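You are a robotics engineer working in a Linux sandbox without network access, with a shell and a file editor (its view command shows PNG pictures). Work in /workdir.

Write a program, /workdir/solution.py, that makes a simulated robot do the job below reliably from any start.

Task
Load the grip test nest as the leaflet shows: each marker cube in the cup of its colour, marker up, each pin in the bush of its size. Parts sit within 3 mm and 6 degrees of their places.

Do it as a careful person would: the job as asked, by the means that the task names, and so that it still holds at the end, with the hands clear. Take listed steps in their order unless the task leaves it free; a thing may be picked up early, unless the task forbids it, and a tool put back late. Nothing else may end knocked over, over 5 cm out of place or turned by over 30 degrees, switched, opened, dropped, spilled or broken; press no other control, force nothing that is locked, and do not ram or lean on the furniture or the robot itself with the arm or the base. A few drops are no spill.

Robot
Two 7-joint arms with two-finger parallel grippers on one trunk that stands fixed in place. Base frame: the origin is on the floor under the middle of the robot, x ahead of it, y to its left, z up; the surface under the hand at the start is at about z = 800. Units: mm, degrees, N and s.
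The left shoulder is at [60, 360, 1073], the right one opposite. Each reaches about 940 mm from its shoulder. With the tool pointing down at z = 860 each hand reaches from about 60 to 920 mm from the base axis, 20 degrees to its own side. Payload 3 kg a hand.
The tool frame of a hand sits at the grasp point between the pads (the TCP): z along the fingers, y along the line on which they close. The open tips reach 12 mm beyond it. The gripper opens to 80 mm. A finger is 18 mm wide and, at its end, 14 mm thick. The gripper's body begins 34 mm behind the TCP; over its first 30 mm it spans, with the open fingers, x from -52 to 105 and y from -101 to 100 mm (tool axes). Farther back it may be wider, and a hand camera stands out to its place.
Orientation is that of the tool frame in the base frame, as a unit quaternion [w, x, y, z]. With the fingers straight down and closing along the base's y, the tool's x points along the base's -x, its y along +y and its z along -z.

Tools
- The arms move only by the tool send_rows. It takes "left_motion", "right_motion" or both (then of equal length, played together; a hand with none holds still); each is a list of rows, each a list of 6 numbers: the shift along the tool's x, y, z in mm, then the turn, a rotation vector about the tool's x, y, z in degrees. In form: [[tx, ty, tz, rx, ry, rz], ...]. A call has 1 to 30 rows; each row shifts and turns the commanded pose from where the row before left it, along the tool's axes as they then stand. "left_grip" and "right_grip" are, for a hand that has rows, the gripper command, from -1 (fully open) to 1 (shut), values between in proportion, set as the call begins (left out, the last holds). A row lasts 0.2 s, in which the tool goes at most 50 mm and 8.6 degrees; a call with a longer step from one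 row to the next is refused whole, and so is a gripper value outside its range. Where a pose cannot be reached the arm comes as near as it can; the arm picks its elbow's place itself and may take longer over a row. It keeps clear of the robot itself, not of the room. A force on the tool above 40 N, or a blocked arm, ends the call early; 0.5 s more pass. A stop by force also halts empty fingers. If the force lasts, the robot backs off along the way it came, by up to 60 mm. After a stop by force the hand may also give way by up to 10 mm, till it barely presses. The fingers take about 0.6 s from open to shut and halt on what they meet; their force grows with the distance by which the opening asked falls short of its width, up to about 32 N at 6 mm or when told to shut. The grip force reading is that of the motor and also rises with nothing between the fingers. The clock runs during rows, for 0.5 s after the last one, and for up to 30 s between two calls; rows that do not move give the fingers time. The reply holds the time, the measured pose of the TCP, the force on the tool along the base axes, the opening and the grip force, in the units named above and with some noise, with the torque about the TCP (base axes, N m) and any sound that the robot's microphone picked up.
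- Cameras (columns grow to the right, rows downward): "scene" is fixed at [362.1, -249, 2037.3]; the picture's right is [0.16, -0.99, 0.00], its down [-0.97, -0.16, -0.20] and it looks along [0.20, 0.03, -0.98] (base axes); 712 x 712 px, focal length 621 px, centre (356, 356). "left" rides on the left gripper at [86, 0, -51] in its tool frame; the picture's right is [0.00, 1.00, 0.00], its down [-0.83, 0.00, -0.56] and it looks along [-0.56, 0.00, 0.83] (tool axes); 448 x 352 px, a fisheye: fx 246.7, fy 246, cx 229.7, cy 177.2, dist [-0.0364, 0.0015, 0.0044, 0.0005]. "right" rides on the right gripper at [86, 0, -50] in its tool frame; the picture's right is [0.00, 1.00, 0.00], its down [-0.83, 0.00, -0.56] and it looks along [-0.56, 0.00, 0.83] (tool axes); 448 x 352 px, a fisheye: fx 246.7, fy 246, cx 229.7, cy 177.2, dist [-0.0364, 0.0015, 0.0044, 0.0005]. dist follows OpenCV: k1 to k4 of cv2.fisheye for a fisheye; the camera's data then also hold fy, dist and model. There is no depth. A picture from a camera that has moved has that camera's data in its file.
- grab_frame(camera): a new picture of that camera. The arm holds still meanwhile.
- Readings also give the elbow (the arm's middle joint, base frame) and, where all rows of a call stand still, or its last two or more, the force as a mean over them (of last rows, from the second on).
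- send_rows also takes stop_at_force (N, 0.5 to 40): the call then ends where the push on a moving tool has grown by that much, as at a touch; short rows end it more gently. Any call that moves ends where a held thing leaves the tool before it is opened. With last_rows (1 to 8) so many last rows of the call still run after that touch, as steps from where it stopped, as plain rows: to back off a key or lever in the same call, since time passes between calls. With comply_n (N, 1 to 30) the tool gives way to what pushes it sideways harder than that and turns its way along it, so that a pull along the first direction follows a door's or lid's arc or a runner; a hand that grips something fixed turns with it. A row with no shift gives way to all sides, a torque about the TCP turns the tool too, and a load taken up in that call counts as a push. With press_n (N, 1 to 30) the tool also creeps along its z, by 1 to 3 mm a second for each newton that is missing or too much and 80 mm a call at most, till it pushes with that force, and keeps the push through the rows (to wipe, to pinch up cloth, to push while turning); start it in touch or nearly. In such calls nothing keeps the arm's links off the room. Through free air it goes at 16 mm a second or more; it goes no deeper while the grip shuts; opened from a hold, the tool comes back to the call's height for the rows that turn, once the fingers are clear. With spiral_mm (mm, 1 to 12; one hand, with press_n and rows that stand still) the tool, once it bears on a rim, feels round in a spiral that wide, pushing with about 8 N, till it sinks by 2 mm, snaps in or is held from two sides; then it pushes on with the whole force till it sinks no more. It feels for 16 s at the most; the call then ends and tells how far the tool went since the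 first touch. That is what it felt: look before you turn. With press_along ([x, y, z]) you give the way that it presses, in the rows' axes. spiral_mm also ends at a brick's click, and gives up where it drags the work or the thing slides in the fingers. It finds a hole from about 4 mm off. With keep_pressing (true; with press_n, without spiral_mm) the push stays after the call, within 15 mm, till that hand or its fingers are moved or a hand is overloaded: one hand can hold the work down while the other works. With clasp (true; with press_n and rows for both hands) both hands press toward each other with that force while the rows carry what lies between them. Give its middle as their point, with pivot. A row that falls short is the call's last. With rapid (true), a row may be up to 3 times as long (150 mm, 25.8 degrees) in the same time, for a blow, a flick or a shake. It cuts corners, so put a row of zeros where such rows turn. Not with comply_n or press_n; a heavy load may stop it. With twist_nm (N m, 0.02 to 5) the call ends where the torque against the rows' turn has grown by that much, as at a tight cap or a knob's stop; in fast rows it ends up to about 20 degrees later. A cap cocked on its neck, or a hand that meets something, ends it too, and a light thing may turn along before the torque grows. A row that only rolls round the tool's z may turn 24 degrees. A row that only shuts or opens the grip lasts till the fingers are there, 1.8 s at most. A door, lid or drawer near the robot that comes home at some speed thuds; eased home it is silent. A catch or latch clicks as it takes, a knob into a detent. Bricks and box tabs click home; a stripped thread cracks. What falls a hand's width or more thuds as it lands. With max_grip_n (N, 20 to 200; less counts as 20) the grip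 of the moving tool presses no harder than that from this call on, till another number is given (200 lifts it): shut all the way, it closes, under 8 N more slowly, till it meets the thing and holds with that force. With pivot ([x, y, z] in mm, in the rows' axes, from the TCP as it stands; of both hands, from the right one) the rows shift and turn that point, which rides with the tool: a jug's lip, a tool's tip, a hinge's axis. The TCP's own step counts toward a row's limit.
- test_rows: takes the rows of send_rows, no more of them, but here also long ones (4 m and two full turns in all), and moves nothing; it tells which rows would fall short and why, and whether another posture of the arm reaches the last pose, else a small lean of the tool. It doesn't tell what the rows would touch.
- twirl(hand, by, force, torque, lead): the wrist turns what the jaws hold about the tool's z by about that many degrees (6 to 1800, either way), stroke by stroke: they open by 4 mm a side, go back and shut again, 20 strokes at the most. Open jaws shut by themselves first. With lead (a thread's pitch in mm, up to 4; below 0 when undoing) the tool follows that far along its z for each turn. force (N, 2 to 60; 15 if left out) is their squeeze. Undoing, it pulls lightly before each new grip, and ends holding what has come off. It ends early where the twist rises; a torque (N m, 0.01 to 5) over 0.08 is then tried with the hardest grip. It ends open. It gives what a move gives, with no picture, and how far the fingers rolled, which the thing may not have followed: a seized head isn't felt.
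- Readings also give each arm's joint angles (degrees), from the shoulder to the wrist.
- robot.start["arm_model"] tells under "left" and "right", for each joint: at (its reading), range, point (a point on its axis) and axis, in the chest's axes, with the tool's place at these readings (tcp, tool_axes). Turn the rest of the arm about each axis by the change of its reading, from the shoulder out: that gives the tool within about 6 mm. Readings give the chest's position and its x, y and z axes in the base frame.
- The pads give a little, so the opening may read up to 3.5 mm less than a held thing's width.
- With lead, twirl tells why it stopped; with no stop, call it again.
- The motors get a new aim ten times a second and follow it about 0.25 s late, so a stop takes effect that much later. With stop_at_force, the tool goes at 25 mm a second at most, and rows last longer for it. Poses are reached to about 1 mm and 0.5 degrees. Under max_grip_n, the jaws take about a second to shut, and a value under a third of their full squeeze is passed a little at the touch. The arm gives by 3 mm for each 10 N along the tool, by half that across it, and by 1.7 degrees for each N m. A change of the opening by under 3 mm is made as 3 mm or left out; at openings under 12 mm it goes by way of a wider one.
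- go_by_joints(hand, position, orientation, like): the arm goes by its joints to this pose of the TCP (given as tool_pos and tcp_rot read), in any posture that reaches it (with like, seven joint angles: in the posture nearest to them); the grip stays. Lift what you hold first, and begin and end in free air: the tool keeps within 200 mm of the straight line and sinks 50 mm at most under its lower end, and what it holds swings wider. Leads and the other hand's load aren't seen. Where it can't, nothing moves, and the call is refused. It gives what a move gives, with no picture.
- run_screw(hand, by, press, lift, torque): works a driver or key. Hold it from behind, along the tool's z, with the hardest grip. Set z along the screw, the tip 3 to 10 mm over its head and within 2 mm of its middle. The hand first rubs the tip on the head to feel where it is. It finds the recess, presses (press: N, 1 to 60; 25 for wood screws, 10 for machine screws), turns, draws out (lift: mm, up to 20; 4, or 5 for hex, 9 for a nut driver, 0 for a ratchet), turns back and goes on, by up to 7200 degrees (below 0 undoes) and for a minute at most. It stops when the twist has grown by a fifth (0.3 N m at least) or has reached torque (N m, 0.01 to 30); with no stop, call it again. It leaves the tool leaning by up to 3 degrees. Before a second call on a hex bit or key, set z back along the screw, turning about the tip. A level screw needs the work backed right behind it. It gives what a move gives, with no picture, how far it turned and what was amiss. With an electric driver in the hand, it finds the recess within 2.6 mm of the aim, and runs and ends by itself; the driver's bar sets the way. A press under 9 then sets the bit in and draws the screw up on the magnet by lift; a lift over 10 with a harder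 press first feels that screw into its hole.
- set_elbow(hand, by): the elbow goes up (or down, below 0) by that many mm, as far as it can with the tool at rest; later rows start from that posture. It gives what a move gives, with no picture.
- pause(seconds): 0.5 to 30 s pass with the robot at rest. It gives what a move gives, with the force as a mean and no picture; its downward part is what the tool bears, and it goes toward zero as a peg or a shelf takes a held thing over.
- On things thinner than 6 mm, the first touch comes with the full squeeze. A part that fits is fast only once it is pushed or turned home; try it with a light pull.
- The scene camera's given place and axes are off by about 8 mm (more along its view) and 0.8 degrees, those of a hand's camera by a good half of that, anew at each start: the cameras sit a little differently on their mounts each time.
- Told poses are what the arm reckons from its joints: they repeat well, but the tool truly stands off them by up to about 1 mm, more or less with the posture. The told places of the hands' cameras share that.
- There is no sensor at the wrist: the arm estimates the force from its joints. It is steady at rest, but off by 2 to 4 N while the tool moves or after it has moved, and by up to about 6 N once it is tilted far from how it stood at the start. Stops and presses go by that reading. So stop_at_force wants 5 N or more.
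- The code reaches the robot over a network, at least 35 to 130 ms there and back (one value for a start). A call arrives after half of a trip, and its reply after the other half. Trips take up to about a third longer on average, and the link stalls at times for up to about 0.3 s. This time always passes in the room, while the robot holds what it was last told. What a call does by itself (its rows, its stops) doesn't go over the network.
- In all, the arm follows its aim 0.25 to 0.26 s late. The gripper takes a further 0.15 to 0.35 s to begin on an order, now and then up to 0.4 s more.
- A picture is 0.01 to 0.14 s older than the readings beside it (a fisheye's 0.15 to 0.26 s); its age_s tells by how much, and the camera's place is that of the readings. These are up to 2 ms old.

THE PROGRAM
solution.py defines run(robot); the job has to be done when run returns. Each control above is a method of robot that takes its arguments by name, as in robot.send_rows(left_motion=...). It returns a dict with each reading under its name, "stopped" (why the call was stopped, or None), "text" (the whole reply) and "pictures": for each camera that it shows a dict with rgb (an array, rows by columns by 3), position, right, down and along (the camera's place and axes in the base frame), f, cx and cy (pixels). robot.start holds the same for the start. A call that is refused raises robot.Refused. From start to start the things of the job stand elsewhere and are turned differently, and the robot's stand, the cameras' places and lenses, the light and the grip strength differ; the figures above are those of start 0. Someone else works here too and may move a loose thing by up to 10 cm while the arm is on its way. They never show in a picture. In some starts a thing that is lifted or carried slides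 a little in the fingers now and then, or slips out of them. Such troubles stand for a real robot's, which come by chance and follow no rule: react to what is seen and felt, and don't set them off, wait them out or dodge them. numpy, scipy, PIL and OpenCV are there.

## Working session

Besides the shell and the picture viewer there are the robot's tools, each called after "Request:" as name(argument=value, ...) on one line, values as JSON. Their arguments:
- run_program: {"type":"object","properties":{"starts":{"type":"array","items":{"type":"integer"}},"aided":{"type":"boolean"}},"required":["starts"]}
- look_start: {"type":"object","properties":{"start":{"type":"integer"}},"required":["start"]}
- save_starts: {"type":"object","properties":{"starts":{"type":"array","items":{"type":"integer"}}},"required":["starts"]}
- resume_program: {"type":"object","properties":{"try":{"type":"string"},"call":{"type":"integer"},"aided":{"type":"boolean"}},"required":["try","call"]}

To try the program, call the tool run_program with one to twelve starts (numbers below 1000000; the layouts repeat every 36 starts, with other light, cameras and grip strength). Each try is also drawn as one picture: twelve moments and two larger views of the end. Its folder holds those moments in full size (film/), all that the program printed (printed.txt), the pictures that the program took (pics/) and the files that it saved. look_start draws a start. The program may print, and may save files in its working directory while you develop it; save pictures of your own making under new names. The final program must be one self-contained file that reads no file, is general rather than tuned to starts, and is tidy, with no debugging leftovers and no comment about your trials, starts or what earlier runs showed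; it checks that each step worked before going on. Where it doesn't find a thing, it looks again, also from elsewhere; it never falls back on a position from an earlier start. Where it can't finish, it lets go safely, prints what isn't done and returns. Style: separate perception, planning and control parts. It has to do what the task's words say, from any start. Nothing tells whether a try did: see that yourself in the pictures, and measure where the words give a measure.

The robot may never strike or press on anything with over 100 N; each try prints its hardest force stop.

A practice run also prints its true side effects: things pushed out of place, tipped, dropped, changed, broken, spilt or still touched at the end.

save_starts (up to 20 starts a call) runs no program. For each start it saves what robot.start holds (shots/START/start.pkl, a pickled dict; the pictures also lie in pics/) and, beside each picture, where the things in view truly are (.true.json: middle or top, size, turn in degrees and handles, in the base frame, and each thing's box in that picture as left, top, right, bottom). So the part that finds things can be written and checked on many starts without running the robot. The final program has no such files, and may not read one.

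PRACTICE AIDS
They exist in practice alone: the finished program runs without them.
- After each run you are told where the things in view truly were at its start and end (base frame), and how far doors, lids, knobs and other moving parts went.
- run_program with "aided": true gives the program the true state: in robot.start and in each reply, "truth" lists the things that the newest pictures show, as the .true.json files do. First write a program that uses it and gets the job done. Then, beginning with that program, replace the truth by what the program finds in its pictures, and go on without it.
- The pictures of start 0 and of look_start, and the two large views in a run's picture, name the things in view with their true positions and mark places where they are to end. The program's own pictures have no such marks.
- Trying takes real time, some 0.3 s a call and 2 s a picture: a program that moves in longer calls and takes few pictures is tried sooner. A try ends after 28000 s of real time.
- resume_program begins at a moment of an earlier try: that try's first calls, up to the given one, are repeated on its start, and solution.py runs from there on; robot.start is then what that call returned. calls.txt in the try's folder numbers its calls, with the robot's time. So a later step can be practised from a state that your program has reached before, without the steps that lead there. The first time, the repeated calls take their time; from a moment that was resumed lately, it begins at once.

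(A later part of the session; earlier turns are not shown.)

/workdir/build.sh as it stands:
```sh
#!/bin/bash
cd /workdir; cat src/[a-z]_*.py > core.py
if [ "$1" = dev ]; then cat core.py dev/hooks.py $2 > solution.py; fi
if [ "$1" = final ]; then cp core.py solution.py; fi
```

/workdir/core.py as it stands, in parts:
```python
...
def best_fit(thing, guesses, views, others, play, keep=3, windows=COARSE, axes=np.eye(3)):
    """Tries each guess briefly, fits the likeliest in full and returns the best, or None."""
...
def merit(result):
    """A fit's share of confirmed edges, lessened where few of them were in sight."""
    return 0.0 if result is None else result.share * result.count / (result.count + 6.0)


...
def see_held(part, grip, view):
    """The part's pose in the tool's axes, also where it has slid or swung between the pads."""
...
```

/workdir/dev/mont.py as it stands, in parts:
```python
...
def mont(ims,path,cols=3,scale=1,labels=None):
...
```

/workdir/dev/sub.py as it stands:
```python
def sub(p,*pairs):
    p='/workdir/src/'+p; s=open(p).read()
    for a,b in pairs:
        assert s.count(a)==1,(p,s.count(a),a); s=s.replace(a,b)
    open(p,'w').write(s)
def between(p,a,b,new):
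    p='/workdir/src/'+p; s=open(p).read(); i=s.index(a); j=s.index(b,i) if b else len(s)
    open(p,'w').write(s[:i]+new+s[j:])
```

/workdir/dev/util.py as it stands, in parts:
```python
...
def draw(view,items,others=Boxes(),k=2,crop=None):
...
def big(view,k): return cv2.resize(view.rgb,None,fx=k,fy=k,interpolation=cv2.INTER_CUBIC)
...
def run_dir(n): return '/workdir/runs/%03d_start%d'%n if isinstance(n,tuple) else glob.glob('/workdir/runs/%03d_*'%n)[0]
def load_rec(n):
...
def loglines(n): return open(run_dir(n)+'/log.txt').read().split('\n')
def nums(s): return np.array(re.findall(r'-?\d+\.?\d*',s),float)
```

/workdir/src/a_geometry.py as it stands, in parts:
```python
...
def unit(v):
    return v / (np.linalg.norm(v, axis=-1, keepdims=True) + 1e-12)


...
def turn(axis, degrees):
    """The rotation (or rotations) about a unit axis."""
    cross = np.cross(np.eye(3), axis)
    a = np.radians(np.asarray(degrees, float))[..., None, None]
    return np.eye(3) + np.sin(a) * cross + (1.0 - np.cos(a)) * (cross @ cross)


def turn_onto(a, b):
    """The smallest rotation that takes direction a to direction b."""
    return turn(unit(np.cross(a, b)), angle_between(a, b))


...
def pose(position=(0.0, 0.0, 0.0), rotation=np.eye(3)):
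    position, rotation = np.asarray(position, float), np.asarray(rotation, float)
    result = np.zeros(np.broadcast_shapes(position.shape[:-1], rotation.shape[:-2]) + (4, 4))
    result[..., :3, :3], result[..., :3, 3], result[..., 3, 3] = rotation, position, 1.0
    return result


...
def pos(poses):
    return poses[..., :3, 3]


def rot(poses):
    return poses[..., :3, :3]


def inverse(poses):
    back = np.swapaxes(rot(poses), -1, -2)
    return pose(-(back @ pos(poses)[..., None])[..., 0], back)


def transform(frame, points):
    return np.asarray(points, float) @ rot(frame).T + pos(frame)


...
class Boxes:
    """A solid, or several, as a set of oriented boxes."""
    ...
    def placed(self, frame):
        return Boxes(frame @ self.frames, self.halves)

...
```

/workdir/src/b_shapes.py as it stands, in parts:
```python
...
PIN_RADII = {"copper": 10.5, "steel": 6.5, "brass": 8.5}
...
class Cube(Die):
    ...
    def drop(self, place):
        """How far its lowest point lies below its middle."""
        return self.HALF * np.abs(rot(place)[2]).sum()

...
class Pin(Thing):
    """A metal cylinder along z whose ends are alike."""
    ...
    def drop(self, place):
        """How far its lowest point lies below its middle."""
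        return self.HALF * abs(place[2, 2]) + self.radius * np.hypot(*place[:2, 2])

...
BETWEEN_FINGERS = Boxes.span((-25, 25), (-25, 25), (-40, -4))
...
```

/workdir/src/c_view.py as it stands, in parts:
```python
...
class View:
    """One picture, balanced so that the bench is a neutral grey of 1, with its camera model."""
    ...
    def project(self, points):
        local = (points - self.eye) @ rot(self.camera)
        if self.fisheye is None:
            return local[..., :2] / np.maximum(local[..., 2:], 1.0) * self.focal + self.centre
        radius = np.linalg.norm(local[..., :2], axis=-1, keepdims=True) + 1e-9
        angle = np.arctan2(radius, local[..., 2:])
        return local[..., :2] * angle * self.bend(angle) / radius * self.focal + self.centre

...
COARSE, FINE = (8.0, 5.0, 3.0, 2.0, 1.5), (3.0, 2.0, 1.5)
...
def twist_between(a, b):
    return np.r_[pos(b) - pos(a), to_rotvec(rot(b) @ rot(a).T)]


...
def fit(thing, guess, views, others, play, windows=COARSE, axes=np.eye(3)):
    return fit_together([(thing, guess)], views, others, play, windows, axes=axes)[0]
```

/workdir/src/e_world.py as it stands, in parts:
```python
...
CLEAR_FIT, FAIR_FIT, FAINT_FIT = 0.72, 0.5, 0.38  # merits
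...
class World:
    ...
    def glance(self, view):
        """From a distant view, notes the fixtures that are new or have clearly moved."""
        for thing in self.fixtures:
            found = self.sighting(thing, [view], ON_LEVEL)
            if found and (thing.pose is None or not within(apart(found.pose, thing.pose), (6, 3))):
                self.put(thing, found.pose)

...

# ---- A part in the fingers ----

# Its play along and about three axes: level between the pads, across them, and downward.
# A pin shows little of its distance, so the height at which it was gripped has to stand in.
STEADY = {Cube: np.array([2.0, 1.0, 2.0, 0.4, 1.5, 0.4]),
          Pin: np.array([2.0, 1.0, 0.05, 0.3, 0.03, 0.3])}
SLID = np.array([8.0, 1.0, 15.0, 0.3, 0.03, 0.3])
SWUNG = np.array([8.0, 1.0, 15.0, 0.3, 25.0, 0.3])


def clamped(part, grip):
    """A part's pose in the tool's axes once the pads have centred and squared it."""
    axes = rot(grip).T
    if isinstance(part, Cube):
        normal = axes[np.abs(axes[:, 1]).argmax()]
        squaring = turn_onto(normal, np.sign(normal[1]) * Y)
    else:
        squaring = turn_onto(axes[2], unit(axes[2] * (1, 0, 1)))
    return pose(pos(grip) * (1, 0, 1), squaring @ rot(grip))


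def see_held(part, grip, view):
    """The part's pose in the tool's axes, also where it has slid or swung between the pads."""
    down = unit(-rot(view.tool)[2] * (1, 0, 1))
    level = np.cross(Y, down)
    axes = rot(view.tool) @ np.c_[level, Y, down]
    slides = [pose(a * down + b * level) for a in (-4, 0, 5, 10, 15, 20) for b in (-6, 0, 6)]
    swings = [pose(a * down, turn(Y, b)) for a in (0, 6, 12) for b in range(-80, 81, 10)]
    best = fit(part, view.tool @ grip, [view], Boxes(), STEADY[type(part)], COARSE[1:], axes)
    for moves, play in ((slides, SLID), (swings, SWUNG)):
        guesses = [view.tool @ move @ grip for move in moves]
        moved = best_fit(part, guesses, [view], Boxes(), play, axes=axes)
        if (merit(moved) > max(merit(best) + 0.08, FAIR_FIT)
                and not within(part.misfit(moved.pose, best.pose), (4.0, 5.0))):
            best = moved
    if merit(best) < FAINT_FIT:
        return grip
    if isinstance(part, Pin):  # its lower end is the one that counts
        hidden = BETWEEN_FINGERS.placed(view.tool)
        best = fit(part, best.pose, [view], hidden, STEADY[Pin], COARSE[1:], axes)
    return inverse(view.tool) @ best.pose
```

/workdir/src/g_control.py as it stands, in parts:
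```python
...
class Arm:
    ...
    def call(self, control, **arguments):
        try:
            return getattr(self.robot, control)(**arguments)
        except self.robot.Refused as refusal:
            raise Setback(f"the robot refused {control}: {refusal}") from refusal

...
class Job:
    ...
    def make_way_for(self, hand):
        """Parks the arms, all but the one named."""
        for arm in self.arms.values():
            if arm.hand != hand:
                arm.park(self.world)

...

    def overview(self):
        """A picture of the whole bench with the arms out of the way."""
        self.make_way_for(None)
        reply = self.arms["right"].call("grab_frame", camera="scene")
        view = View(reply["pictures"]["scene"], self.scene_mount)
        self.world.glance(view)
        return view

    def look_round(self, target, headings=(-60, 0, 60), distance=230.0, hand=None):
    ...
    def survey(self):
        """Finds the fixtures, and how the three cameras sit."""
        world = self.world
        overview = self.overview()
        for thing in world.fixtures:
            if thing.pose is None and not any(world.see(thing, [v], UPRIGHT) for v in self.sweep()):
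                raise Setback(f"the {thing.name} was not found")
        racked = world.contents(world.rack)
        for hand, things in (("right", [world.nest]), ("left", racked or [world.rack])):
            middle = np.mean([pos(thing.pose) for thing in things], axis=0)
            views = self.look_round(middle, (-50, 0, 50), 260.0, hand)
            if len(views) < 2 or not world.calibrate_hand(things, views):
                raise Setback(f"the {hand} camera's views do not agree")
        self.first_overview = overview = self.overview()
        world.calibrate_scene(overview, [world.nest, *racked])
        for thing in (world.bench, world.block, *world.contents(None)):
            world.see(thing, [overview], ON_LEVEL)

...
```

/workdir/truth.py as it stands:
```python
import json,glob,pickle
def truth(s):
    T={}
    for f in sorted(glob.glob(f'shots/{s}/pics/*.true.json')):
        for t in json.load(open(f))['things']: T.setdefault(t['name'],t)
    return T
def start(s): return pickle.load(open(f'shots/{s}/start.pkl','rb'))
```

```bash
cd /workdir/dev && cat mont.py && cat > t1.py <<'E'
from util import *
V,M=load_rec((8,30))
ims=[big(V[i],1.5) for i in (256,261,264,211,214,217)]
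cv2.imwrite('v/a.png',cv2.cvtColor(np.vstack([np.hstack(ims[:3]),np.hstack(ims[3:])]),cv2.COLOR_RGB2BGR))
E
python t1.py; grep -n "calib" ../runs/008_start30/log.txt ../runs/008_start5/log.txt; sed -n 416,470p ../runs/008_start30/log.txt | cut -c1-200
```

```text
import numpy as np, cv2
def mont(ims,path,cols=3,scale=1,labels=None):
    ims=[cv2.resize(i,None,fx=scale,fy=scale,interpolation=cv2.INTER_CUBIC) if scale!=1 else i.copy() for i in ims]
    h=max(i.shape[0] for i in ims); w=max(i.shape[1] for i in ims)
    rows=(len(ims)+cols-1)//cols
    M=np.zeros((h*rows,w*cols,3),np.uint8)
    for k,i in enumerate(ims):
        if i.ndim==2: i=np.dstack([i]*3)
        i=np.ascontiguousarray(i)
        if labels: cv2.putText(i,str(labels[k]),(3,14),0,.5,(255,0,255),1)
        M[k//cols*h:k//cols*h+i.shape[0],k%cols*w:k%cols*w+i.shape[1]]=i
    cv2.imwrite(path,M[...,::-1])
../runs/008_start30/log.txt:18:   calib True [ 1.14 -0.95 -2.82 -0.   -0.41  0.07]
../runs/008_start30/log.txt:38:   calib True [ 1.62 -0.53 13.75  0.25 -0.04  0.43]
../runs/008_start30/log.txt:47:   calib scene [-6.46 -3.68 -0.78 -0.18  0.29 -0.05]
../runs/008_start5/log.txt:18:   calib True [-0.11  0.06 11.23  0.09  0.02  0.09]
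../runs/008_start5/log.txt:38:   calib True [ -6.69  -4.15 -11.38   0.08  -0.18  -0.24]
../runs/008_start5/log.txt:47:   calib scene [-3.91 -0.09 -5.07  0.    0.21  0.06]
#277 441s r 11 [689.6, -540.3, 957.6] [47.2  0.  -0.3] w 0.0 F [-0.4, 1.0, -1.3] q [-24  25  10 101  -5  54 -60]   
#278 pic right
   DISCOVER steel [ 718.44 -508.82  818.  ] 3 True [ 718.81 -529.05  829.34] y0.1 t0.1 m0.90 None 1.6s
PLAN steel right seat=True cost 1.5 0.1s
#280 446s r 10 [718.7, -529.0, 919.1] [ -0.1 -12.2  -0. ] w 24.8 F [-0.1, 1.6, -1.2] q [-17  28   3 107   3  34 -18] ['right_grip']  
#281 pic right
   sight steel 1 [ 718.49 -527.65  830.31] y0.1 t0.1 m0.79 n57 d [-0.32  1.41  0.97  0.07  0.18  0.  ] 0.0s
#282 448s r 6 [718.3, -527.8, 872.2] [  0.  -12.2  -0. ] w 24.8 F [-0.8, 1.3, -0.3] q [-17  32   3 107   3  29 -18]   
#283 450s r 10 [718.6, -528.2, 843.6] [  0.  -12.2  -0. ] w 24.8 F [-0.9, -0.4, -0.7] q [-17  36   3 107   3  26 -18] ['stop_at_force']  
#284 453s r 6 [718.6, -528.2, 843.8] [ -0.2 -11.8  -0.4] w 12.2 F [0.1, 1.4, -0.5] q [-17  36   3 106   4  27 -18] ['right_grip']  
#285 454s r 5 [718.1, -527.7, 879.6] [ -0.2 -11.8  -0.4] w 12.2 F [0.6, 0.3, -1.1] q [-17  32   3 107   4  30 -18]   
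PLACE steel seat=True cost 0.7 [ 878.02 -346.99  838.  ] y14.5 t0.0
#287 458s r 13 [877.5, -346.2, 940.3] [ 14.4 -12.1   0. ] w 12.2 F [-1.6, 0.8, -3.9] q [ -3  54   6  59  -2  56 -13]   
#288 pic right
   held steel [ 2.54  1.54 13.36] d [-0.43  1.54  0.09  0.02 -0.   -0.  ] m0.60 n33 0.8s
   sight nest 1 [ 777.69 -334.35  800.  ] y-105.5 t0.0 m0.90 n103 d [ -1.62 -14.8   -0.    -0.     0.     0.05] 0.8s
PLACE steel seat=True cost 0.7 [ 876.42 -361.72  837.99] y14.5 t0.0
#290 461s r 4 [876.8, -363.2, 941.1] [ 14.5 -12.1   0.1] w 12.2 F [-1.0, 1.3, -0.5] q [ -4  53   6  59  -2  56 -15]   
#291 pic right
   held steel [ 2.56  1.47 13.35] d [ 0.02 -0.07 -0.01 -0.09 -0.    0.02] m0.60 n33 0.7s
   sight nest 1 [ 777.95 -334.41  800.01] y-105.5 t0.0 m0.88 n103 d [ 0.26 -0.06  0.02  0.   -0.    0.03] 0.1s
#292 464s r 6 [876.6, -363.0, 880.9] [ 14.5 -12.1   0.1] w 12.2 F [-1.0, 0.6, -1.0] q [ -4  58   6  61  -2  50 -15]   
#293 pic right
   held steel [ 2.98  1.47 13.25] d [ 0.43 -0.   -0.1  -0.11  0.    0.02] m0.71 n38 0.8s
   sight nest 1 [ 777.98 -334.17  800.03] y-105.6 t0.0 m0.75 n83 d [ 0.03  0.24  0.01  0.   -0.   -0.13] 0.2s
#294 466s r 3 [877.2, -364.0, 880.2] [ 14.5 -12.1   0.1] w 12.2 F [0.2, 0.7, -1.4] q [ -4  58   6  60  -2  50 -15]   
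#295 467s r 3 [877.5, -362.2, 877.7] [ 14.5 -12.1   0.1] w 12.2 F [0.7, 1.1, -1.4] q [ -4  58   6  60  -2  50 -15]   
#296 468s r 3 [876.7, -362.9, 876.5] [ 14.5 -12.1   0.1] w 12.2 F [-0.8, 1.2, -0.7] q [ -4  58   6  60  -2  50 -15]   
#297 472s r 18 [877.5, -363.4, 851.7] [ 14.4 -12.    0. ] w 12.2 F [2.1, 1.2, -0.2] q [ -4  61   6  60  -2  48 -15] ['stop_at_force'] stopped in row 17 (right hand): the force on the tool change 
#298 474s r 4 [877.6, -363.4, 851.7] [ 14.5 -12.1   0.1] w 25.2 F [2.2, 1.3, -0.9] q [ -4  61   6  60  -2  48 -15] ['right_grip']  
#299 476s r 7 [877.5, -363.0, 915.9] [ 14.5 -12.1   0.1] w 25.2 F [-2.1, 1.1, -0.9] q [ -4  55   6  60  -2  54 -15]   
#300 pic right
   sight nest 1 [ 778.19 -334.27  800.02] y-105.4 t0.0 m0.83 n80 d [ 0.21 -0.1  -0.01 -0.    0.    0.15] 0.2s
   sight steel 1 [ 877.48 -361.82  838.  ] y14.6 t0.0 m0.76 n37 d [ 0.54 -0.27 -0.02  0.    0.    0.  ] 0.0s
   CHECK steel [0.61 0.  ]
#302 480s r 18 [320.8, -621.8, 1119.3] [-29.7  -0.4   0. ] w 25.2 F [-0.3, 1.5, -0.1] q [-29 -35 -14 144  -8  70  -8]   
#303 482s r 0 [319.8, -619.9, 1120.2] [-30.1   0.   -0. ] w 25.2 F [-1.4, 0.0, -1.5] q [-19 -37 -22 144 -14  72  -2] ['hand', 'position', 'orientation', 'like']  
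#304 pic scene
   sight bench 1 [ 980.1  -638.07  800.  ] y-90.5 t0.0 m0.92 n72 d [ 0.    0.01  0.    0.   -0.   -0.  ] 0.0s
   sight nest 1 [ 779.45 -319.32  800.  ] y-105.5 t0.0 m0.88 n142 d [ 1.26 14.96 -0.02  0.    0.   -0.11] 0.1s
   sight rack 1 [726.62   6.36 800.  ] y-97.9 t0.0 m0.51 n97 d [ 3.06 -1.93  0.26  0.1  -0.17  0.  ] 0.1s
   sight pin block 1 [841.05 262.79 800.  ] y-101.5 t0.0 m0.51 n62 d [ 2.08 -0.22 -0.57 -0.33 -0.02  1.85] 1.2s
PLAN brass left seat=False cost 11.0 0.3s
#306 488s l 18 [848.1, 302.8, 919.3] [-13.6   0.2  -0.3] w 29.5 F [1.0, 0.5, 1.2] q [  8  59  -7  50   6  72 -11] ['left_grip']  
#307 pic left
   sight pin block 1 [839.5  262.56 798.43] y-104.0 t0.3 m0.80 n103 d [ 0.54 -0.46 -2.14 -0.07 -0.03 -0.65] 0.0s
   sight brass 1 [848.59 303.23 835.69] y-104.0 t0.1 m0.71 n35 d [-1.05  0.08  1.08 -0.3  -0.05 -0.  ] 0.0s
#308 490s l 5 [848.3, 302.9, 878.5] [-14.1  -0.2  -0.1] w 29.5 F [2.3, 0.6, 0.0] q [  8  61  -7  52   6  67 -12]   
#309 492s l 10 [848.4, 303.4, 848.9] [-14.1  -0.2  -0.1] w 29.5 F [1.7, -0.3, 0.2] q [  8  63  -6  52   6  65 -12] ['stop_at_force']  
#310 494s l 6 [848.5, 303.4, 849.2] [-14.1  -0.2  -0.1] w 16.6 F [2.0, -0.4, 0.5] q [  8  63  -6  52   6  65 -12] ['left_grip']  
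#311 496s l 5 [848.4, 302.9, 885.5] [-14.1  -0.2  -0.1] w 16.6 F [1.5, -0.3, -2.5] q [  8  60  -7  52   6  68 -12]   
PLACE brass seat=False cost 10.0 [520. -20. 830.] y-129.8 t0.0
#313 501s l 19 [521.0, -21.1, 862.7] [-39.8   0.   -0.1] w 16.6 F [1.5, 0.9, -0.4] q [ 38  25   1 117  -1  38   0]   
#314 pic left
   held brass [-0.62  0.31 12.9 ] d [-0.44  0.31  0.    0.11  0.   -0.  ] m0.83 n29 0.9s
```

View /workdir/dev/v/a.png

```text
The path /workdir/dev/v/a.png does not exist. Please provide a valid path.
```

```bash
cd /workdir/dev && ls -d ../v v 2>&1; sed -i "s#'v/a.png'#'../v/a.png'#" t1.py && python t1.py; ls ../v/a.png
```

```text
ls: cannot access 'v': No such file or directory
../v
../v/a.png
```

View /workdir/v/a.png

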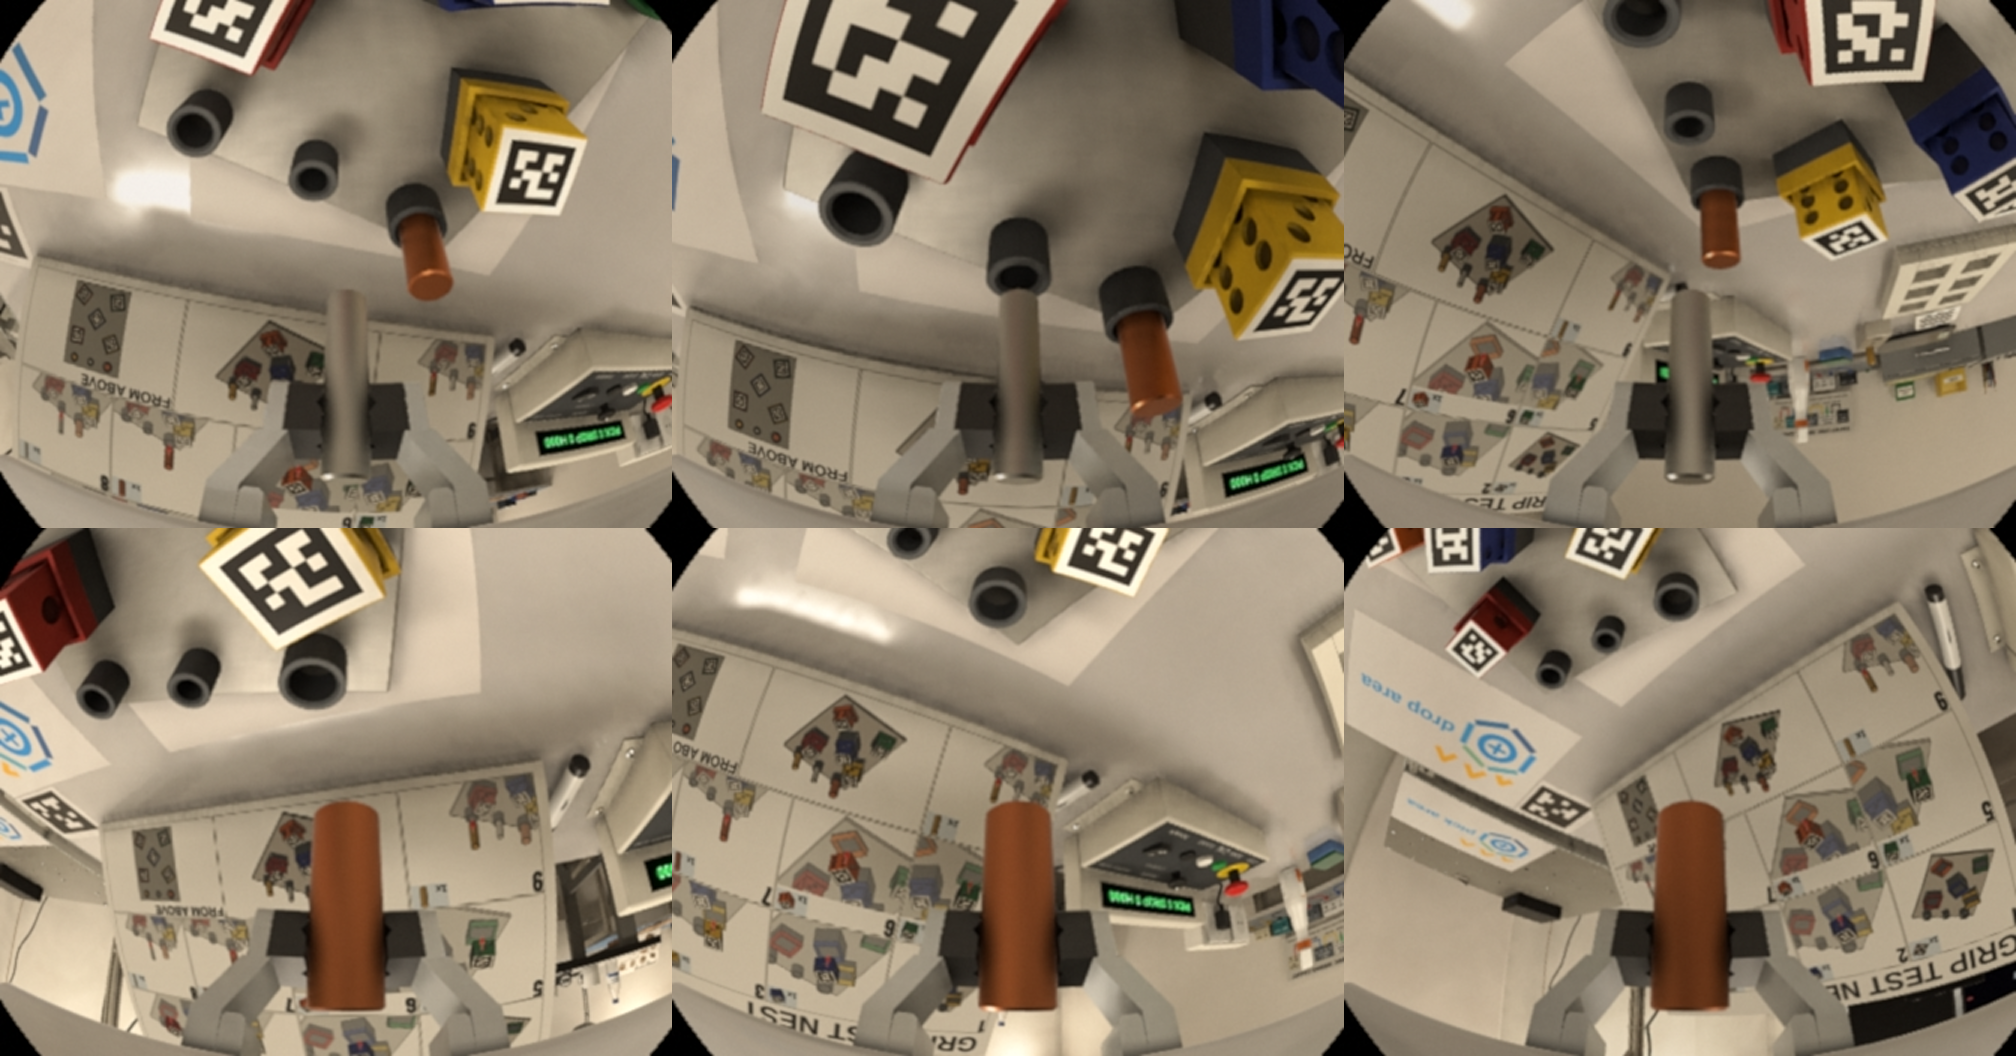

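```bash
cd /workdir/dev && cat sub.py && ls ../runs && cat > t_held.py <<'E'
from util import *
import os
# all held views of all recorded runs, with the grip that was believed before the look
def held_cases(runs):
    out=[]
    for n in runs:
        if not os.path.exists(run_dir(n)+'/rec.pkl'): continue
        L=loglines(n); V,M=load_rec(n); last=None
        for i,l in enumerate(L):
            m=re.match(r'#(\d+) pic',l)
            if m: last=int(m.group(1))
            m=re.match(r'\s+held (\w+) \[(.*?)\] d \[(.*?)\] m',l)
            if m: out.append((n,last,m.group(1),nums(m.group(2)),nums(m.group(3)),V[last],l))
    return out
if __name__=='__main__':
    runs=[(int(d[:3]),int(d.split('start')[1])) for d in sorted(os.listdir('../runs'))]
    for c in held_cases([r for r in runs if r[0]>=5]):
        if np.abs(c[4]).max()>3: print(c[0],c[1],c[6])
E
python t_held.py
```

```text
def sub(p,*pairs):
    p='/workdir/src/'+p; s=open(p).read()
    for a,b in pairs:
        assert s.count(a)==1,(p,s.count(a),a); s=s.replace(a,b)
    open(p,'w').write(s)
def between(p,a,b,new):
    p='/workdir/src/'+p; s=open(p).read(); i=s.index(a); j=s.index(b,i) if b else len(s)
    open(p,'w').write(s[:i]+new+s[j:])
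003_start10
004_start0
005_start30
006_start0
007_start16
007_start30
007_start31
007_start5
008_start30
008_start5
(6, 0) 222    held steel [-1.9  -0.37 13.88] d [-2.93 -0.08  1.11 -0.51  5.19  0.02] m0.84 n34 0.2s
(6, 0) 263    held brass [-2.36 -0.36 14.77] d [-1.99  0.02  0.56  0.01  5.16 -0.  ] m0.83 n35 0.2s
(7, 16) 214    held steel [ 7.63 -0.05 10.32] d [ 7.29 -0.05 -4.71  0.12 -3.47  0.01] m0.78 n41 0.2s
(7, 16) 221    held steel [ 0.21  0.32 14.94] d [-7.42  0.38  4.62  0.32  7.03  0.02] m0.69 n35 0.1s
(8, 30) 261    held steel [-1.29  1.93 28.29] d [-5.11  0.31 14.19  0.74 19.53 -0.24] m0.64 n34 0.7s
(8, 30) 264    held steel [ 8.2   1.77 14.64] d [  9.48  -0.16 -13.65  -0.14 -30.8   -0.2 ] m0.70 n45 0.5s
(8, 5) 216    held steel [ 4.16 -0.1  11.03] d [ 3.97 -0.1  -2.67 -0.03  0.   -0.  ] m0.73 n39 0.5s
(8, 5) 243    held steel [ 2.89  0.21 27.81] d [ 2.38 -0.08 13.06 -0.01 -0.    0.  ] m0.78 n42 0.6s
```

```bash
cd /workdir/dev && cat > t1.py <<'E'
from t_held import *
import pickle
runs=[(int(d[:3]),int(d.split('start')[1])) for d in sorted(os.listdir('../runs'))]
C=held_cases([r for r in runs if r[0]>=6])
print(len(C), sum(c[2] in PIN_RADII for c in C), sum(c[2]=='steel' for c in C))
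def prior(c):
    # pins: upright, at the logged place before the look
    v=c[5]; p=c[3]-c[4][:3]
    return pose(p, rot(v.tool).T)
ims=[]
for c in C:
    if (c[0],c[1]) in [((8,30),261),((8,5),216),((8,5),243),((7,16),214)]:
        part=Pin(c[2]); g=prior(c); v=c[5]; r=see_held(part,g,v)
        print(c[0],c[1],pos(g),pos(r),twist_between(g,r))
        ims+= [draw(v,[(part,v.tool@g)],k=3)[450:1056,430:950], draw(v,[(part,v.tool@r)],k=3)[450:1056,430:950]]
mont(ims,'../v/a.png',cols=4)
E
python t1.py
```

```text
153 70 28
(7, 16) 214 [ 0.34  0.   15.03] [-3.    0.32 21.1 ] [-3.34  0.32  6.07  0.21  0.    0.  ]
(8, 30) 261 [ 3.82  1.62 14.1 ] [ 4.42  1.52 13.97] [ 0.6  -0.1  -0.13 -0.34  0.    0.07]
(8, 5) 216 [ 0.19  0.   13.7 ] [ 4.01 -0.04 11.21] [ 3.82 -0.04 -2.49 -0.03  0.   -0.  ]
(8, 5) 243 [ 0.51  0.29 14.75] [ 3.12  0.22 27.67] [ 2.61 -0.07 12.92  0.07 -0.    0.  ]
```

View /workdir/v/a.png

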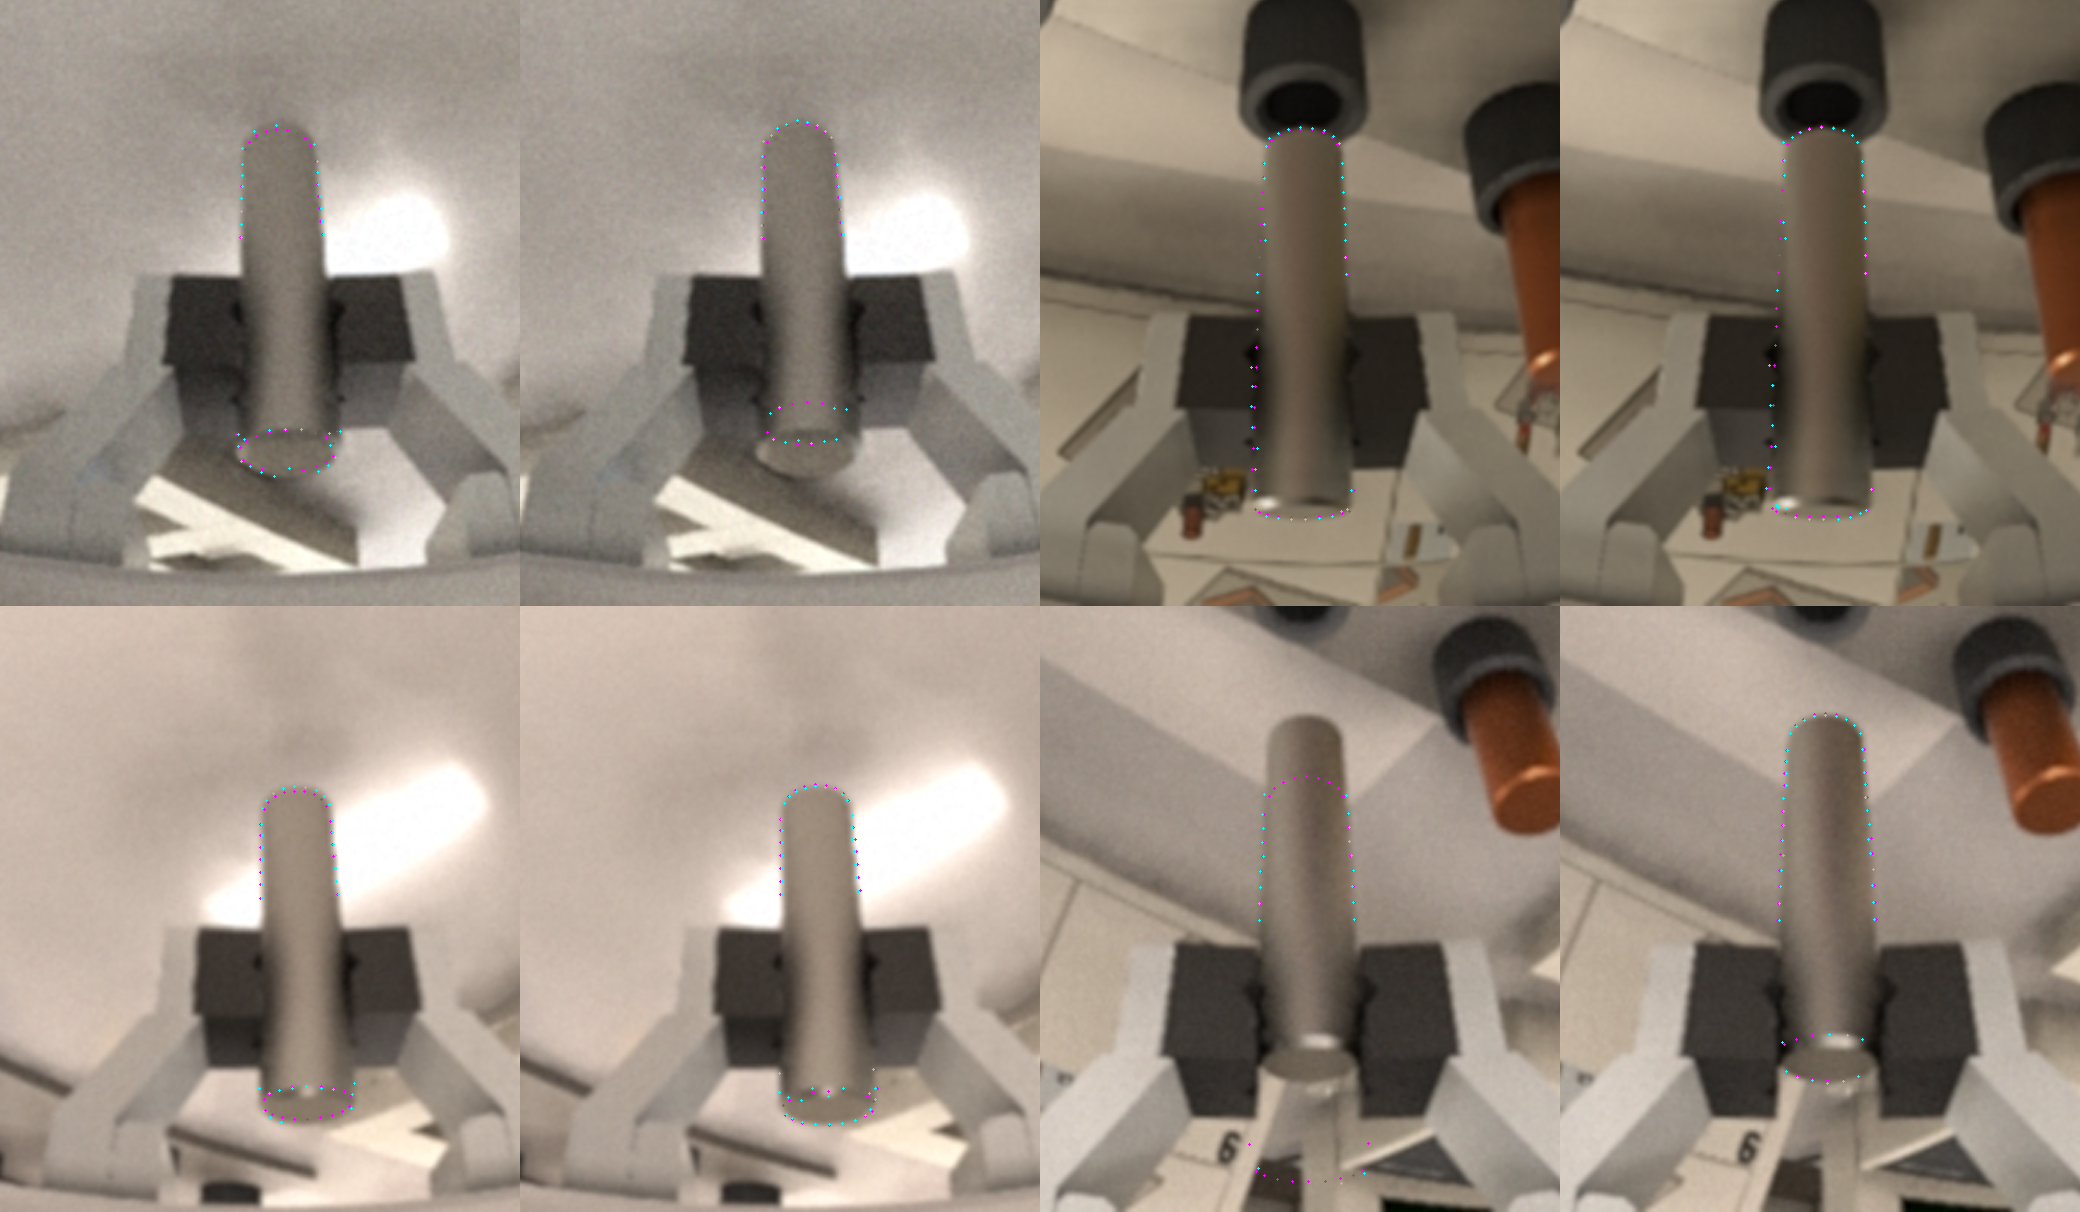

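```bash
cd /workdir/dev && cat > t1.py <<'E'
from sub import *
between('e_world.py','# ---- A part in the fingers ----',None,'''# ---- A part in the fingers ----

# Its play along and about three axes: level between the pads, across them, and downward.
# A pin shows little of its distance, so the height at which it was gripped has to stand in.
STEADY = {Cube: np.array([2.0, 1.0, 2.0, 0.4, 1.5, 0.4]),
          Pin: np.array([2.0, 1.0, 0.05, 0.3, 0.03, 0.3])}
SLID = np.array([0.3, 1.0, 15.0, 0.3, 0.03, 0.3])
SWUNG = np.array([3.0, 1.0, 6.0, 0.3, 25.0, 0.3])


def clamped(part, grip):
    """A part's pose in the tool's axes once the pads have centred and squared it."""
    axes = rot(grip).T
    if isinstance(part, Cube):
        normal = axes[np.abs(axes[:, 1]).argmax()]
        squaring = turn_onto(normal, np.sign(normal[1]) * Y)
    else:
        squaring = turn_onto(axes[2], unit(axes[2] * (1, 0, 1)))
    return pose(pos(grip) * (1, 0, 1), squaring @ rot(grip))


def see_held(part, grip, view):
    """The part's pose in the tool's axes, also where it has slid or swung between the pads."""
    down = unit(-rot(view.tool)[2] * (1, 0, 1))
    axes = rot(view.tool) @ np.c_[np.cross(Y, down), Y, down]
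    foot = transform(inverse(grip), pos(grip) + part.drop(view.tool @ grip) * down)
    slides = [pose(a * down) for a in range(-12, 25, 4)]
    swings = [pose(a * down, turn(Y, b)) for a in (0, 6, 12) for b in range(-80, 81, 10)]
    best = fit(part, view.tool @ grip, [view], Boxes(), STEADY[type(part)], COARSE[1:], axes)
    for moves, play, lead in ((slides, SLID, 0.05), (swings, SWUNG, 0.15)):
        guesses = [view.tool @ move @ grip for move in moves]
        moved = best_fit(part, guesses, [view], Boxes(), play, axes=axes)
        feet = view.project(np.array([transform(found.pose, foot) for found in (best, moved)]))
        if merit(moved) > max(merit(best) + lead, FAIR_FIT) and np.linalg.norm(feet[0] - feet[1]) > 3.0:
            best = moved
    if merit(best) < FAINT_FIT:
        return grip
    if isinstance(part, Pin):  # its lower end is the one that counts
        hidden = BETWEEN_FINGERS.placed(view.tool)
        best = fit(part, best.pose, [view], hidden, STEADY[Pin], COARSE[1:], axes)
    return inverse(view.tool) @ best.pose
''')
sub('g_control.py',('''    def overview(self):
        """A picture of the whole bench with the arms out of the way."""
        self.make_way_for(None)
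        reply = self.arms["right"].call("grab_frame", camera="scene")
        view = View(reply["pictures"]["scene"], self.scene_mount)
        self.world.glance(view)
        return view
''','''    def scene_view(self):
        """A picture of the whole bench with the arms out of the way."""
        self.make_way_for(None)
        reply = self.arms["right"].call("grab_frame", camera="scene")
        return View(reply["pictures"]["scene"], self.scene_mount)

    def overview(self):
        view = self.scene_view()
        self.world.glance(view)
        return view
'''),('self.first_overview = overview = self.overview()','self.first_overview = overview = self.scene_view()'))
E
python t1.py; cd ..; ./build.sh dev; cd dev; cat > t_held2.py <<'E'
from t_held import *
import sys
runs=[(int(d[:3]),int(d.split('start')[1])) for d in sorted(os.listdir('../runs'))]
C=[c for c in held_cases([r for r in runs if r[0]>=6]) if c[2] in PIN_RADII]
bad={((8,30),264),((7,16),221),((8,5),243)}
def foot(part,g,v): return transform(v.tool@g,(0,0,-30))
half=int(sys.argv[1])
for c in C[half::2]:
    if (c[0],c[1]) in bad: continue
    part=Pin(c[2]); v=c[5]; g=pose(c[3]-c[4][:3], rot(v.tool).T)
    ref=see_held(part,g,v); down=-rot(v.tool)[2]; d=twist_between(g,ref)
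    line='%s %d %s ref d %s |'%(c[0],c[1],c[2],d[[0,2,4]].round(1))
    for mv in [pose(-3*down),pose(-6*down),pose(-13*down),pose(rotation=turn(Y,12)),pose(rotation=turn(Y,-25))]:
        r=see_held(part,mv@g,v); e=foot(part,r,v)-foot(part,ref,v)
        line+=' %.1f/%.0f'%(np.hypot(*e[:2]),e[2])
    print(line,flush=True)
E
(python t_held2.py 0 > /tmp/h0 &  python t_held2.py 1 > /tmp/h1; wait); sort /tmp/h0 /tmp/h1 -k4,4
```

```text
(6, 0) 242 brass ref d [-0.9  0.  -0. ] | 2.7/3 1.4/6 1.4/1 2.5/3 2.6/3
(6, 0) 260 brass ref d [-0.4 -0.   0. ] | 2.7/3 0.5/6 0.2/0 0.3/0 0.2/0
(6, 0) 263 brass ref d [0.9 0.  0. ] | 0.9/3 0.9/6 0.2/0 0.9/1 0.9/1
(7, 16) 267 brass ref d [ 0.2 -0.   0. ] | 2.4/3 0.2/6 0.8/1 12.4/-14 12.4/-14
(7, 16) 286 brass ref d [-0. -0.  0.] | 0.1/3 0.1/6 0.0/0 0.1/-0 18.8/-17
(7, 16) 289 brass ref d [ 0.3 -0.   0. ] | 2.9/3 0.3/6 0.1/0 0.0/-0 0.1/0
(7, 30) 295 brass ref d [-2.5  0.  -0. ] | 2.8/3 2.5/6 2.3/2 0.4/-0 0.4/-0
(7, 30) 313 brass ref d [ 0.6 -0.1  0. ] | 3.5/3 0.9/1 0.9/1 1.7/1 1.7/1
(7, 30) 316 brass ref d [ 0.8 -0.2  0. ] | 3.6/3 0.8/6 1.0/1 1.6/1 1.8/1
(7, 31) 332 brass ref d [ 0.3 -0.  -0. ] | 0.4/0 1.3/6 0.3/0 0.5/0 0.5/0
(7, 31) 350 brass ref d [ 0.6 -0.   0. ] | 2.4/3 0.1/0 0.1/0 0.8/1 0.6/1
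(7, 31) 353 brass ref d [ 1.1 -0.   0. ] | 0.4/0 1.1/6 0.3/0 1.1/2 0.9/1
(7, 5) 262 brass ref d [-0.1 -0.   0. ] | 0.2/3 0.2/6 1.3/1 2.3/1 18.6/-17
(7, 5) 280 brass ref d [-1.1 -0.   0. ] | 2.5/3 1.1/6 1.0/1 0.7/1 0.7/1
(7, 5) 282 brass ref d [ 0.8 -0.  -0. ] | 0.8/3 0.8/6 0.2/-0 0.0/0 0.0/0
(8, 30) 314 brass ref d [-0.4  0.   0. ] | 2.7/3 0.5/6 0.1/-0 0.8/-1 0.7/-1
(8, 30) 331 brass ref d [ 1.1 -0.3  0. ] | 1.8/3 0.2/0 0.2/0 0.6/0 0.6/0
(8, 30) 334 brass ref d [ 0.1 -0.   0. ] | 0.1/3 0.1/6 0.4/0 0.7/0 0.7/0
(8, 30) 336 brass ref d [ 0.5 -0.1  0. ] | 0.5/3 0.5/6 0.4/0 3.1/1 0.8/1
(8, 5) 269 brass ref d [ 0.3 -0.   0. ] | 2.7/3 0.3/6 1.4/2 2.4/1 7.5/-7
(8, 5) 285 brass ref d [ 0.2 -0.   0. ] | 2.5/3 0.2/6 0.6/1 1.1/1 0.9/1
(8, 5) 288 brass ref d [ 0.1 -0.   0. ] | 2.5/3 0.2/6 0.8/1 0.9/1 0.9/1
(8, 5) 290 brass ref d [ 0.7 -0.   0. ] | 2.4/3 0.7/6 0.6/1 0.8/1 0.8/1
(6, 0) 160 copper ref d [ 0.6 -0.  -0. ] | 2.4/3 1.3/6 1.3/2 2.3/1 1.7/2
(6, 0) 178 copper ref d [-1. -0.  0.] | 1.1/3 1.1/6 0.9/1 2.6/1 0.8/1
(6, 0) 181 copper ref d [ 1.  -0.1  0. ] | 1.0/3 1.0/6 0.2/0 0.7/1 0.7/1
(7, 16) 158 copper ref d [ 0.9 -0.   0. ] | 2.3/3 1.1/1 1.0/1 2.5/1 2.3/4
(7, 16) 176 copper ref d [0. 0. 0.] | 0.0/3 0.0/-0 0.0/-0 0.2/-0 0.2/-0
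(7, 16) 179 copper ref d [ 0.4 -0.1  0. ] | 0.4/3 0.4/6 0.1/-0 0.7/0 0.9/0
(7, 31) 267 copper ref d [0.2 0.4 0. ] | 1.1/3 1.1/6 1.1/13 11.1/3 0.3/3
(7, 31) 283 copper ref d [ 0.5 -0.  -0. ] | 1.0/3 1.0/6 0.2/0 2.5/1 0.6/1
(7, 31) 286 copper ref d [ 1.  0. -0.] | 1.1/3 1.1/6 0.5/1 0.6/1 0.6/1
(7, 5) 158 copper ref d [ 1.8 -0.7  0. ] | 2.0/3 2.0/-1 2.0/-1 1.3/-1 2.3/-1
(7, 5) 161 copper ref d [ 0.8 -0.3 -0. ] | 5.3/3 0.9/-0 0.9/-0 0.1/0 0.1/0
(8, 30) 195 copper ref d [ 0.9 -0.   0. ] | 2.5/3 0.9/6 0.0/-0 0.1/0 0.1/0
(8, 30) 211 copper ref d [ 0.6 -0.2  0. ] | 4.3/3 0.7/-0 0.7/-0 3.2/-2 2.4/-2
(8, 30) 214 copper ref d [ 0.1 -0.   0. ] | 0.1/3 0.3/-0 0.3/-0 4.0/-2 3.5/-2
(8, 30) 217 copper ref d [-0.1  0.   0. ] | 4.4/3 0.2/-0 0.2/-0 3.0/-2 3.2/-2
(8, 30) 220 copper ref d [-0.  0.  0.] | 0.5/3 0.3/-0 0.3/-0 3.9/-2 3.4/-2
(8, 30) 222 copper ref d [ 0.4 -0.1  0. ] | 4.5/3 0.7/-0 0.6/-0 3.9/-2 4.1/-2
(8, 5) 177 copper ref d [ 1.  -0.6 -0. ] | 1.2/3 2.0/1 2.0/1 2.4/1 2.4/1
(8, 5) 179 copper ref d [ 0.6 -0.4 -0. ] | 4.0/1 2.1/1 2.1/1 5.7/-2 5.6/-2
(6, 0) 201 steel ref d [-0.5 -0.   0. ] | 2.6/3 1.2/1 1.8/2 3.7/5 17.9/-20
(6, 0) 219 steel ref d [-1.4 -0.  -0. ] | 2.8/3 5.6/6 0.7/1 1.4/2 1.1/1
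(6, 0) 222 steel ref d [0.8 0.  0. ] | 2.6/3 0.1/0 0.2/0 8.9/1 18.8/-20
(7, 16) 214 steel ref d [ 1.8 -0.   0. ] | 2.5/3 0.2/0 0.2/0 7.7/8 3.5/4
(7, 16) 224 steel ref d [ 0.4 -0.   0. ] | 2.9/3 5.6/6 0.1/0 9.0/9 0.7/1
(7, 16) 242 steel ref d [ 0. -0.  0.] | 0.8/1 0.8/1 0.7/1 1.0/1 1.1/1
(7, 16) 245 steel ref d [-0.7  0.  -0. ] | 9.2/-4 0.1/0 0.1/0 2.0/2 17.4/-14
(7, 30) 253 steel ref d [-1.9  0.  -0. ] | 2.9/3 5.6/6 1.8/2 11.2/11 0.3/-0
(7, 30) 271 steel ref d [ 0.5 -0.1  0. ] | 3.9/3 0.4/-0 0.4/-0 8.8/6 1.9/-0
(7, 30) 274 steel ref d [ 0.8 -0.2  0. ] | 3.7/3 0.3/0 0.3/0 2.4/2 2.5/2
(7, 31) 308 steel ref d [ 1.  -0.6 -0. ] | 5.8/3 1.3/-1 1.3/-1 1.7/-1 1.6/-1
(7, 31) 311 steel ref d [-0.1  0.   0. ] | 0.1/0 0.1/0 0.1/0 10.8/1 20.6/5
(8, 30) 240 steel ref d [-0.9  0.   0. ] | 2.9/3 5.6/6 0.8/1 1.8/2 0.6/1
(8, 30) 256 steel ref d [ 1.  -0.2  0. ] | 1.6/-1 1.8/-1 1.6/-1 5.0/-4 5.1/-4
(8, 30) 259 steel ref d [-0.1  0.  -0. ] | 3.8/3 0.5/0 0.5/0 1.4/-0 0.9/1
(8, 30) 261 steel ref d [ 0.6 -0.1  0. ] | 3.6/3 0.3/0 0.3/0 10.3/7 3.4/-9
(8, 30) 288 steel ref d [-0.4  0.1 -0. ] | 3.8/3 0.5/-0 0.5/-0 2.9/-2 2.4/-2
(8, 30) 291 steel ref d [-0. -0. -0.] | 3.9/3 0.0/0 0.1/-0 1.6/-2 2.3/-2
(8, 30) 293 steel ref d [ 0.4 -0.1  0. ] | 3.8/3 0.3/0 0.3/0 0.8/1 0.8/1
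(8, 5) 216 steel ref d [ 1.5 -0.   0. ] | 2.8/3 0.6/1 0.7/1 3.1/3 20.5/-21
(8, 5) 232 steel ref d [-0.2 -0.   0. ] | 2.7/3 0.4/0 0.5/1 0.7/1 1.4/2
(8, 5) 235 steel ref d [ 0.2 -0.   0. ] | 2.7/3 0.7/1 0.7/1 9.1/9 0.9/1
(8, 5) 237 steel ref d [ 0.6 -0.   0. ] | 2.7/3 0.6/1 0.9/1 0.9/1 1.0/1
(8, 5) 246 steel ref d [-0.1  0.  -0. ] | 2.3/3 4.5/6 0.5/1 1.4/-2 1.4/-2
(8, 5) 248 steel ref d [ 0.7 -0.   0. ] | 2.3/3 0.1/0 0.2/0 0.9/1 1.4/2
```

```bash
cd /workdir/dev && cat > t1.py <<'E'
from t_held import *
import core
C=held_cases([(8,5),(7,31)])
for c in C:
    if (c[0],c[1]) in [((8,5),269),((7,31),283),((7,31),267)]:
        part=Pin(c[2]); v=c[5]; g=pose(c[3]-c[4][:3], rot(v.tool).T); down=-rot(v.tool)[2]
        g6=pose(-6*down)@g
        axes = rot(view.tool) if 0 else rot(v.tool) @ np.c_[np.cross(Y, down), Y, down]
        for nm,play in (('steady',STEADY[Pin]),('slid',SLID)):
            for gg in (g,g6):
                f=fit(part,v.tool@gg,[v],Boxes(),play,COARSE[1:],axes); print(c[0],c[1],nm,twist_between(g,inverse(v.tool)@f.pose),'%.2f %.0f'%(merit(f),f.count))
        print(twist_between(g,see_held(part,g6,v)))
        ims=[draw(v,[(part,v.tool@g)],k=3)[450:1056,430:950], draw(v,[(part,v.tool@g6)],k=3)[450:1056,430:950]]
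        mont(ims,'../v/a%d.png'%c[1],cols=2)
E
python t1.py
```

```text
(8, 5) 269 steady [ 0.06  0.1  -0.01  0.13  0.   -0.  ] 0.58 30
(8, 5) 269 steady [ 5.41 -0.54 -6.02 -0.13 -0.    0.  ] 0.26 17
(8, 5) 269 slid [ 0.26 -0.07 -0.95  0.01  0.   -0.  ] 0.60 32
(8, 5) 269 slid [ 0.03  0.09 -5.86 -0.01  0.    0.  ] 0.36 20
[-0.03 -0.01 -6.    0.    0.    0.  ]
(7, 31) 267 steady [0.29 0.94 0.72 0.05 0.   0.12] 0.43 23
(7, 31) 267 steady [ 4.97  0.85 -3.7   0.01  0.    0.01] 0.23 14
(7, 31) 267 slid [ 1.4   1.11 -0.72  0.03  0.    0.08] 0.34 19
(7, 31) 267 slid [ 1.38  1.13 -0.7   0.01  0.    0.04] 0.33 18
[ 5.56 -0.   -2.25  0.    0.    0.  ]
(7, 31) 283 steady [ 0.09  0.98 -0.    0.07 -0.   -0.  ] 0.69 39
(7, 31) 283 steady [ 4.92  0.76 -6.   -0.03  0.    0.  ] 0.16 11
(7, 31) 283 slid [ 0.32  0.95 -0.27  0.05  0.   -0.  ] 0.70 40
(7, 31) 283 slid [-0.02  0.94 -2.8   0.   -0.    0.  ] 0.38 21
[-0.01  0.03 -6.    0.    0.    0.  ]
```

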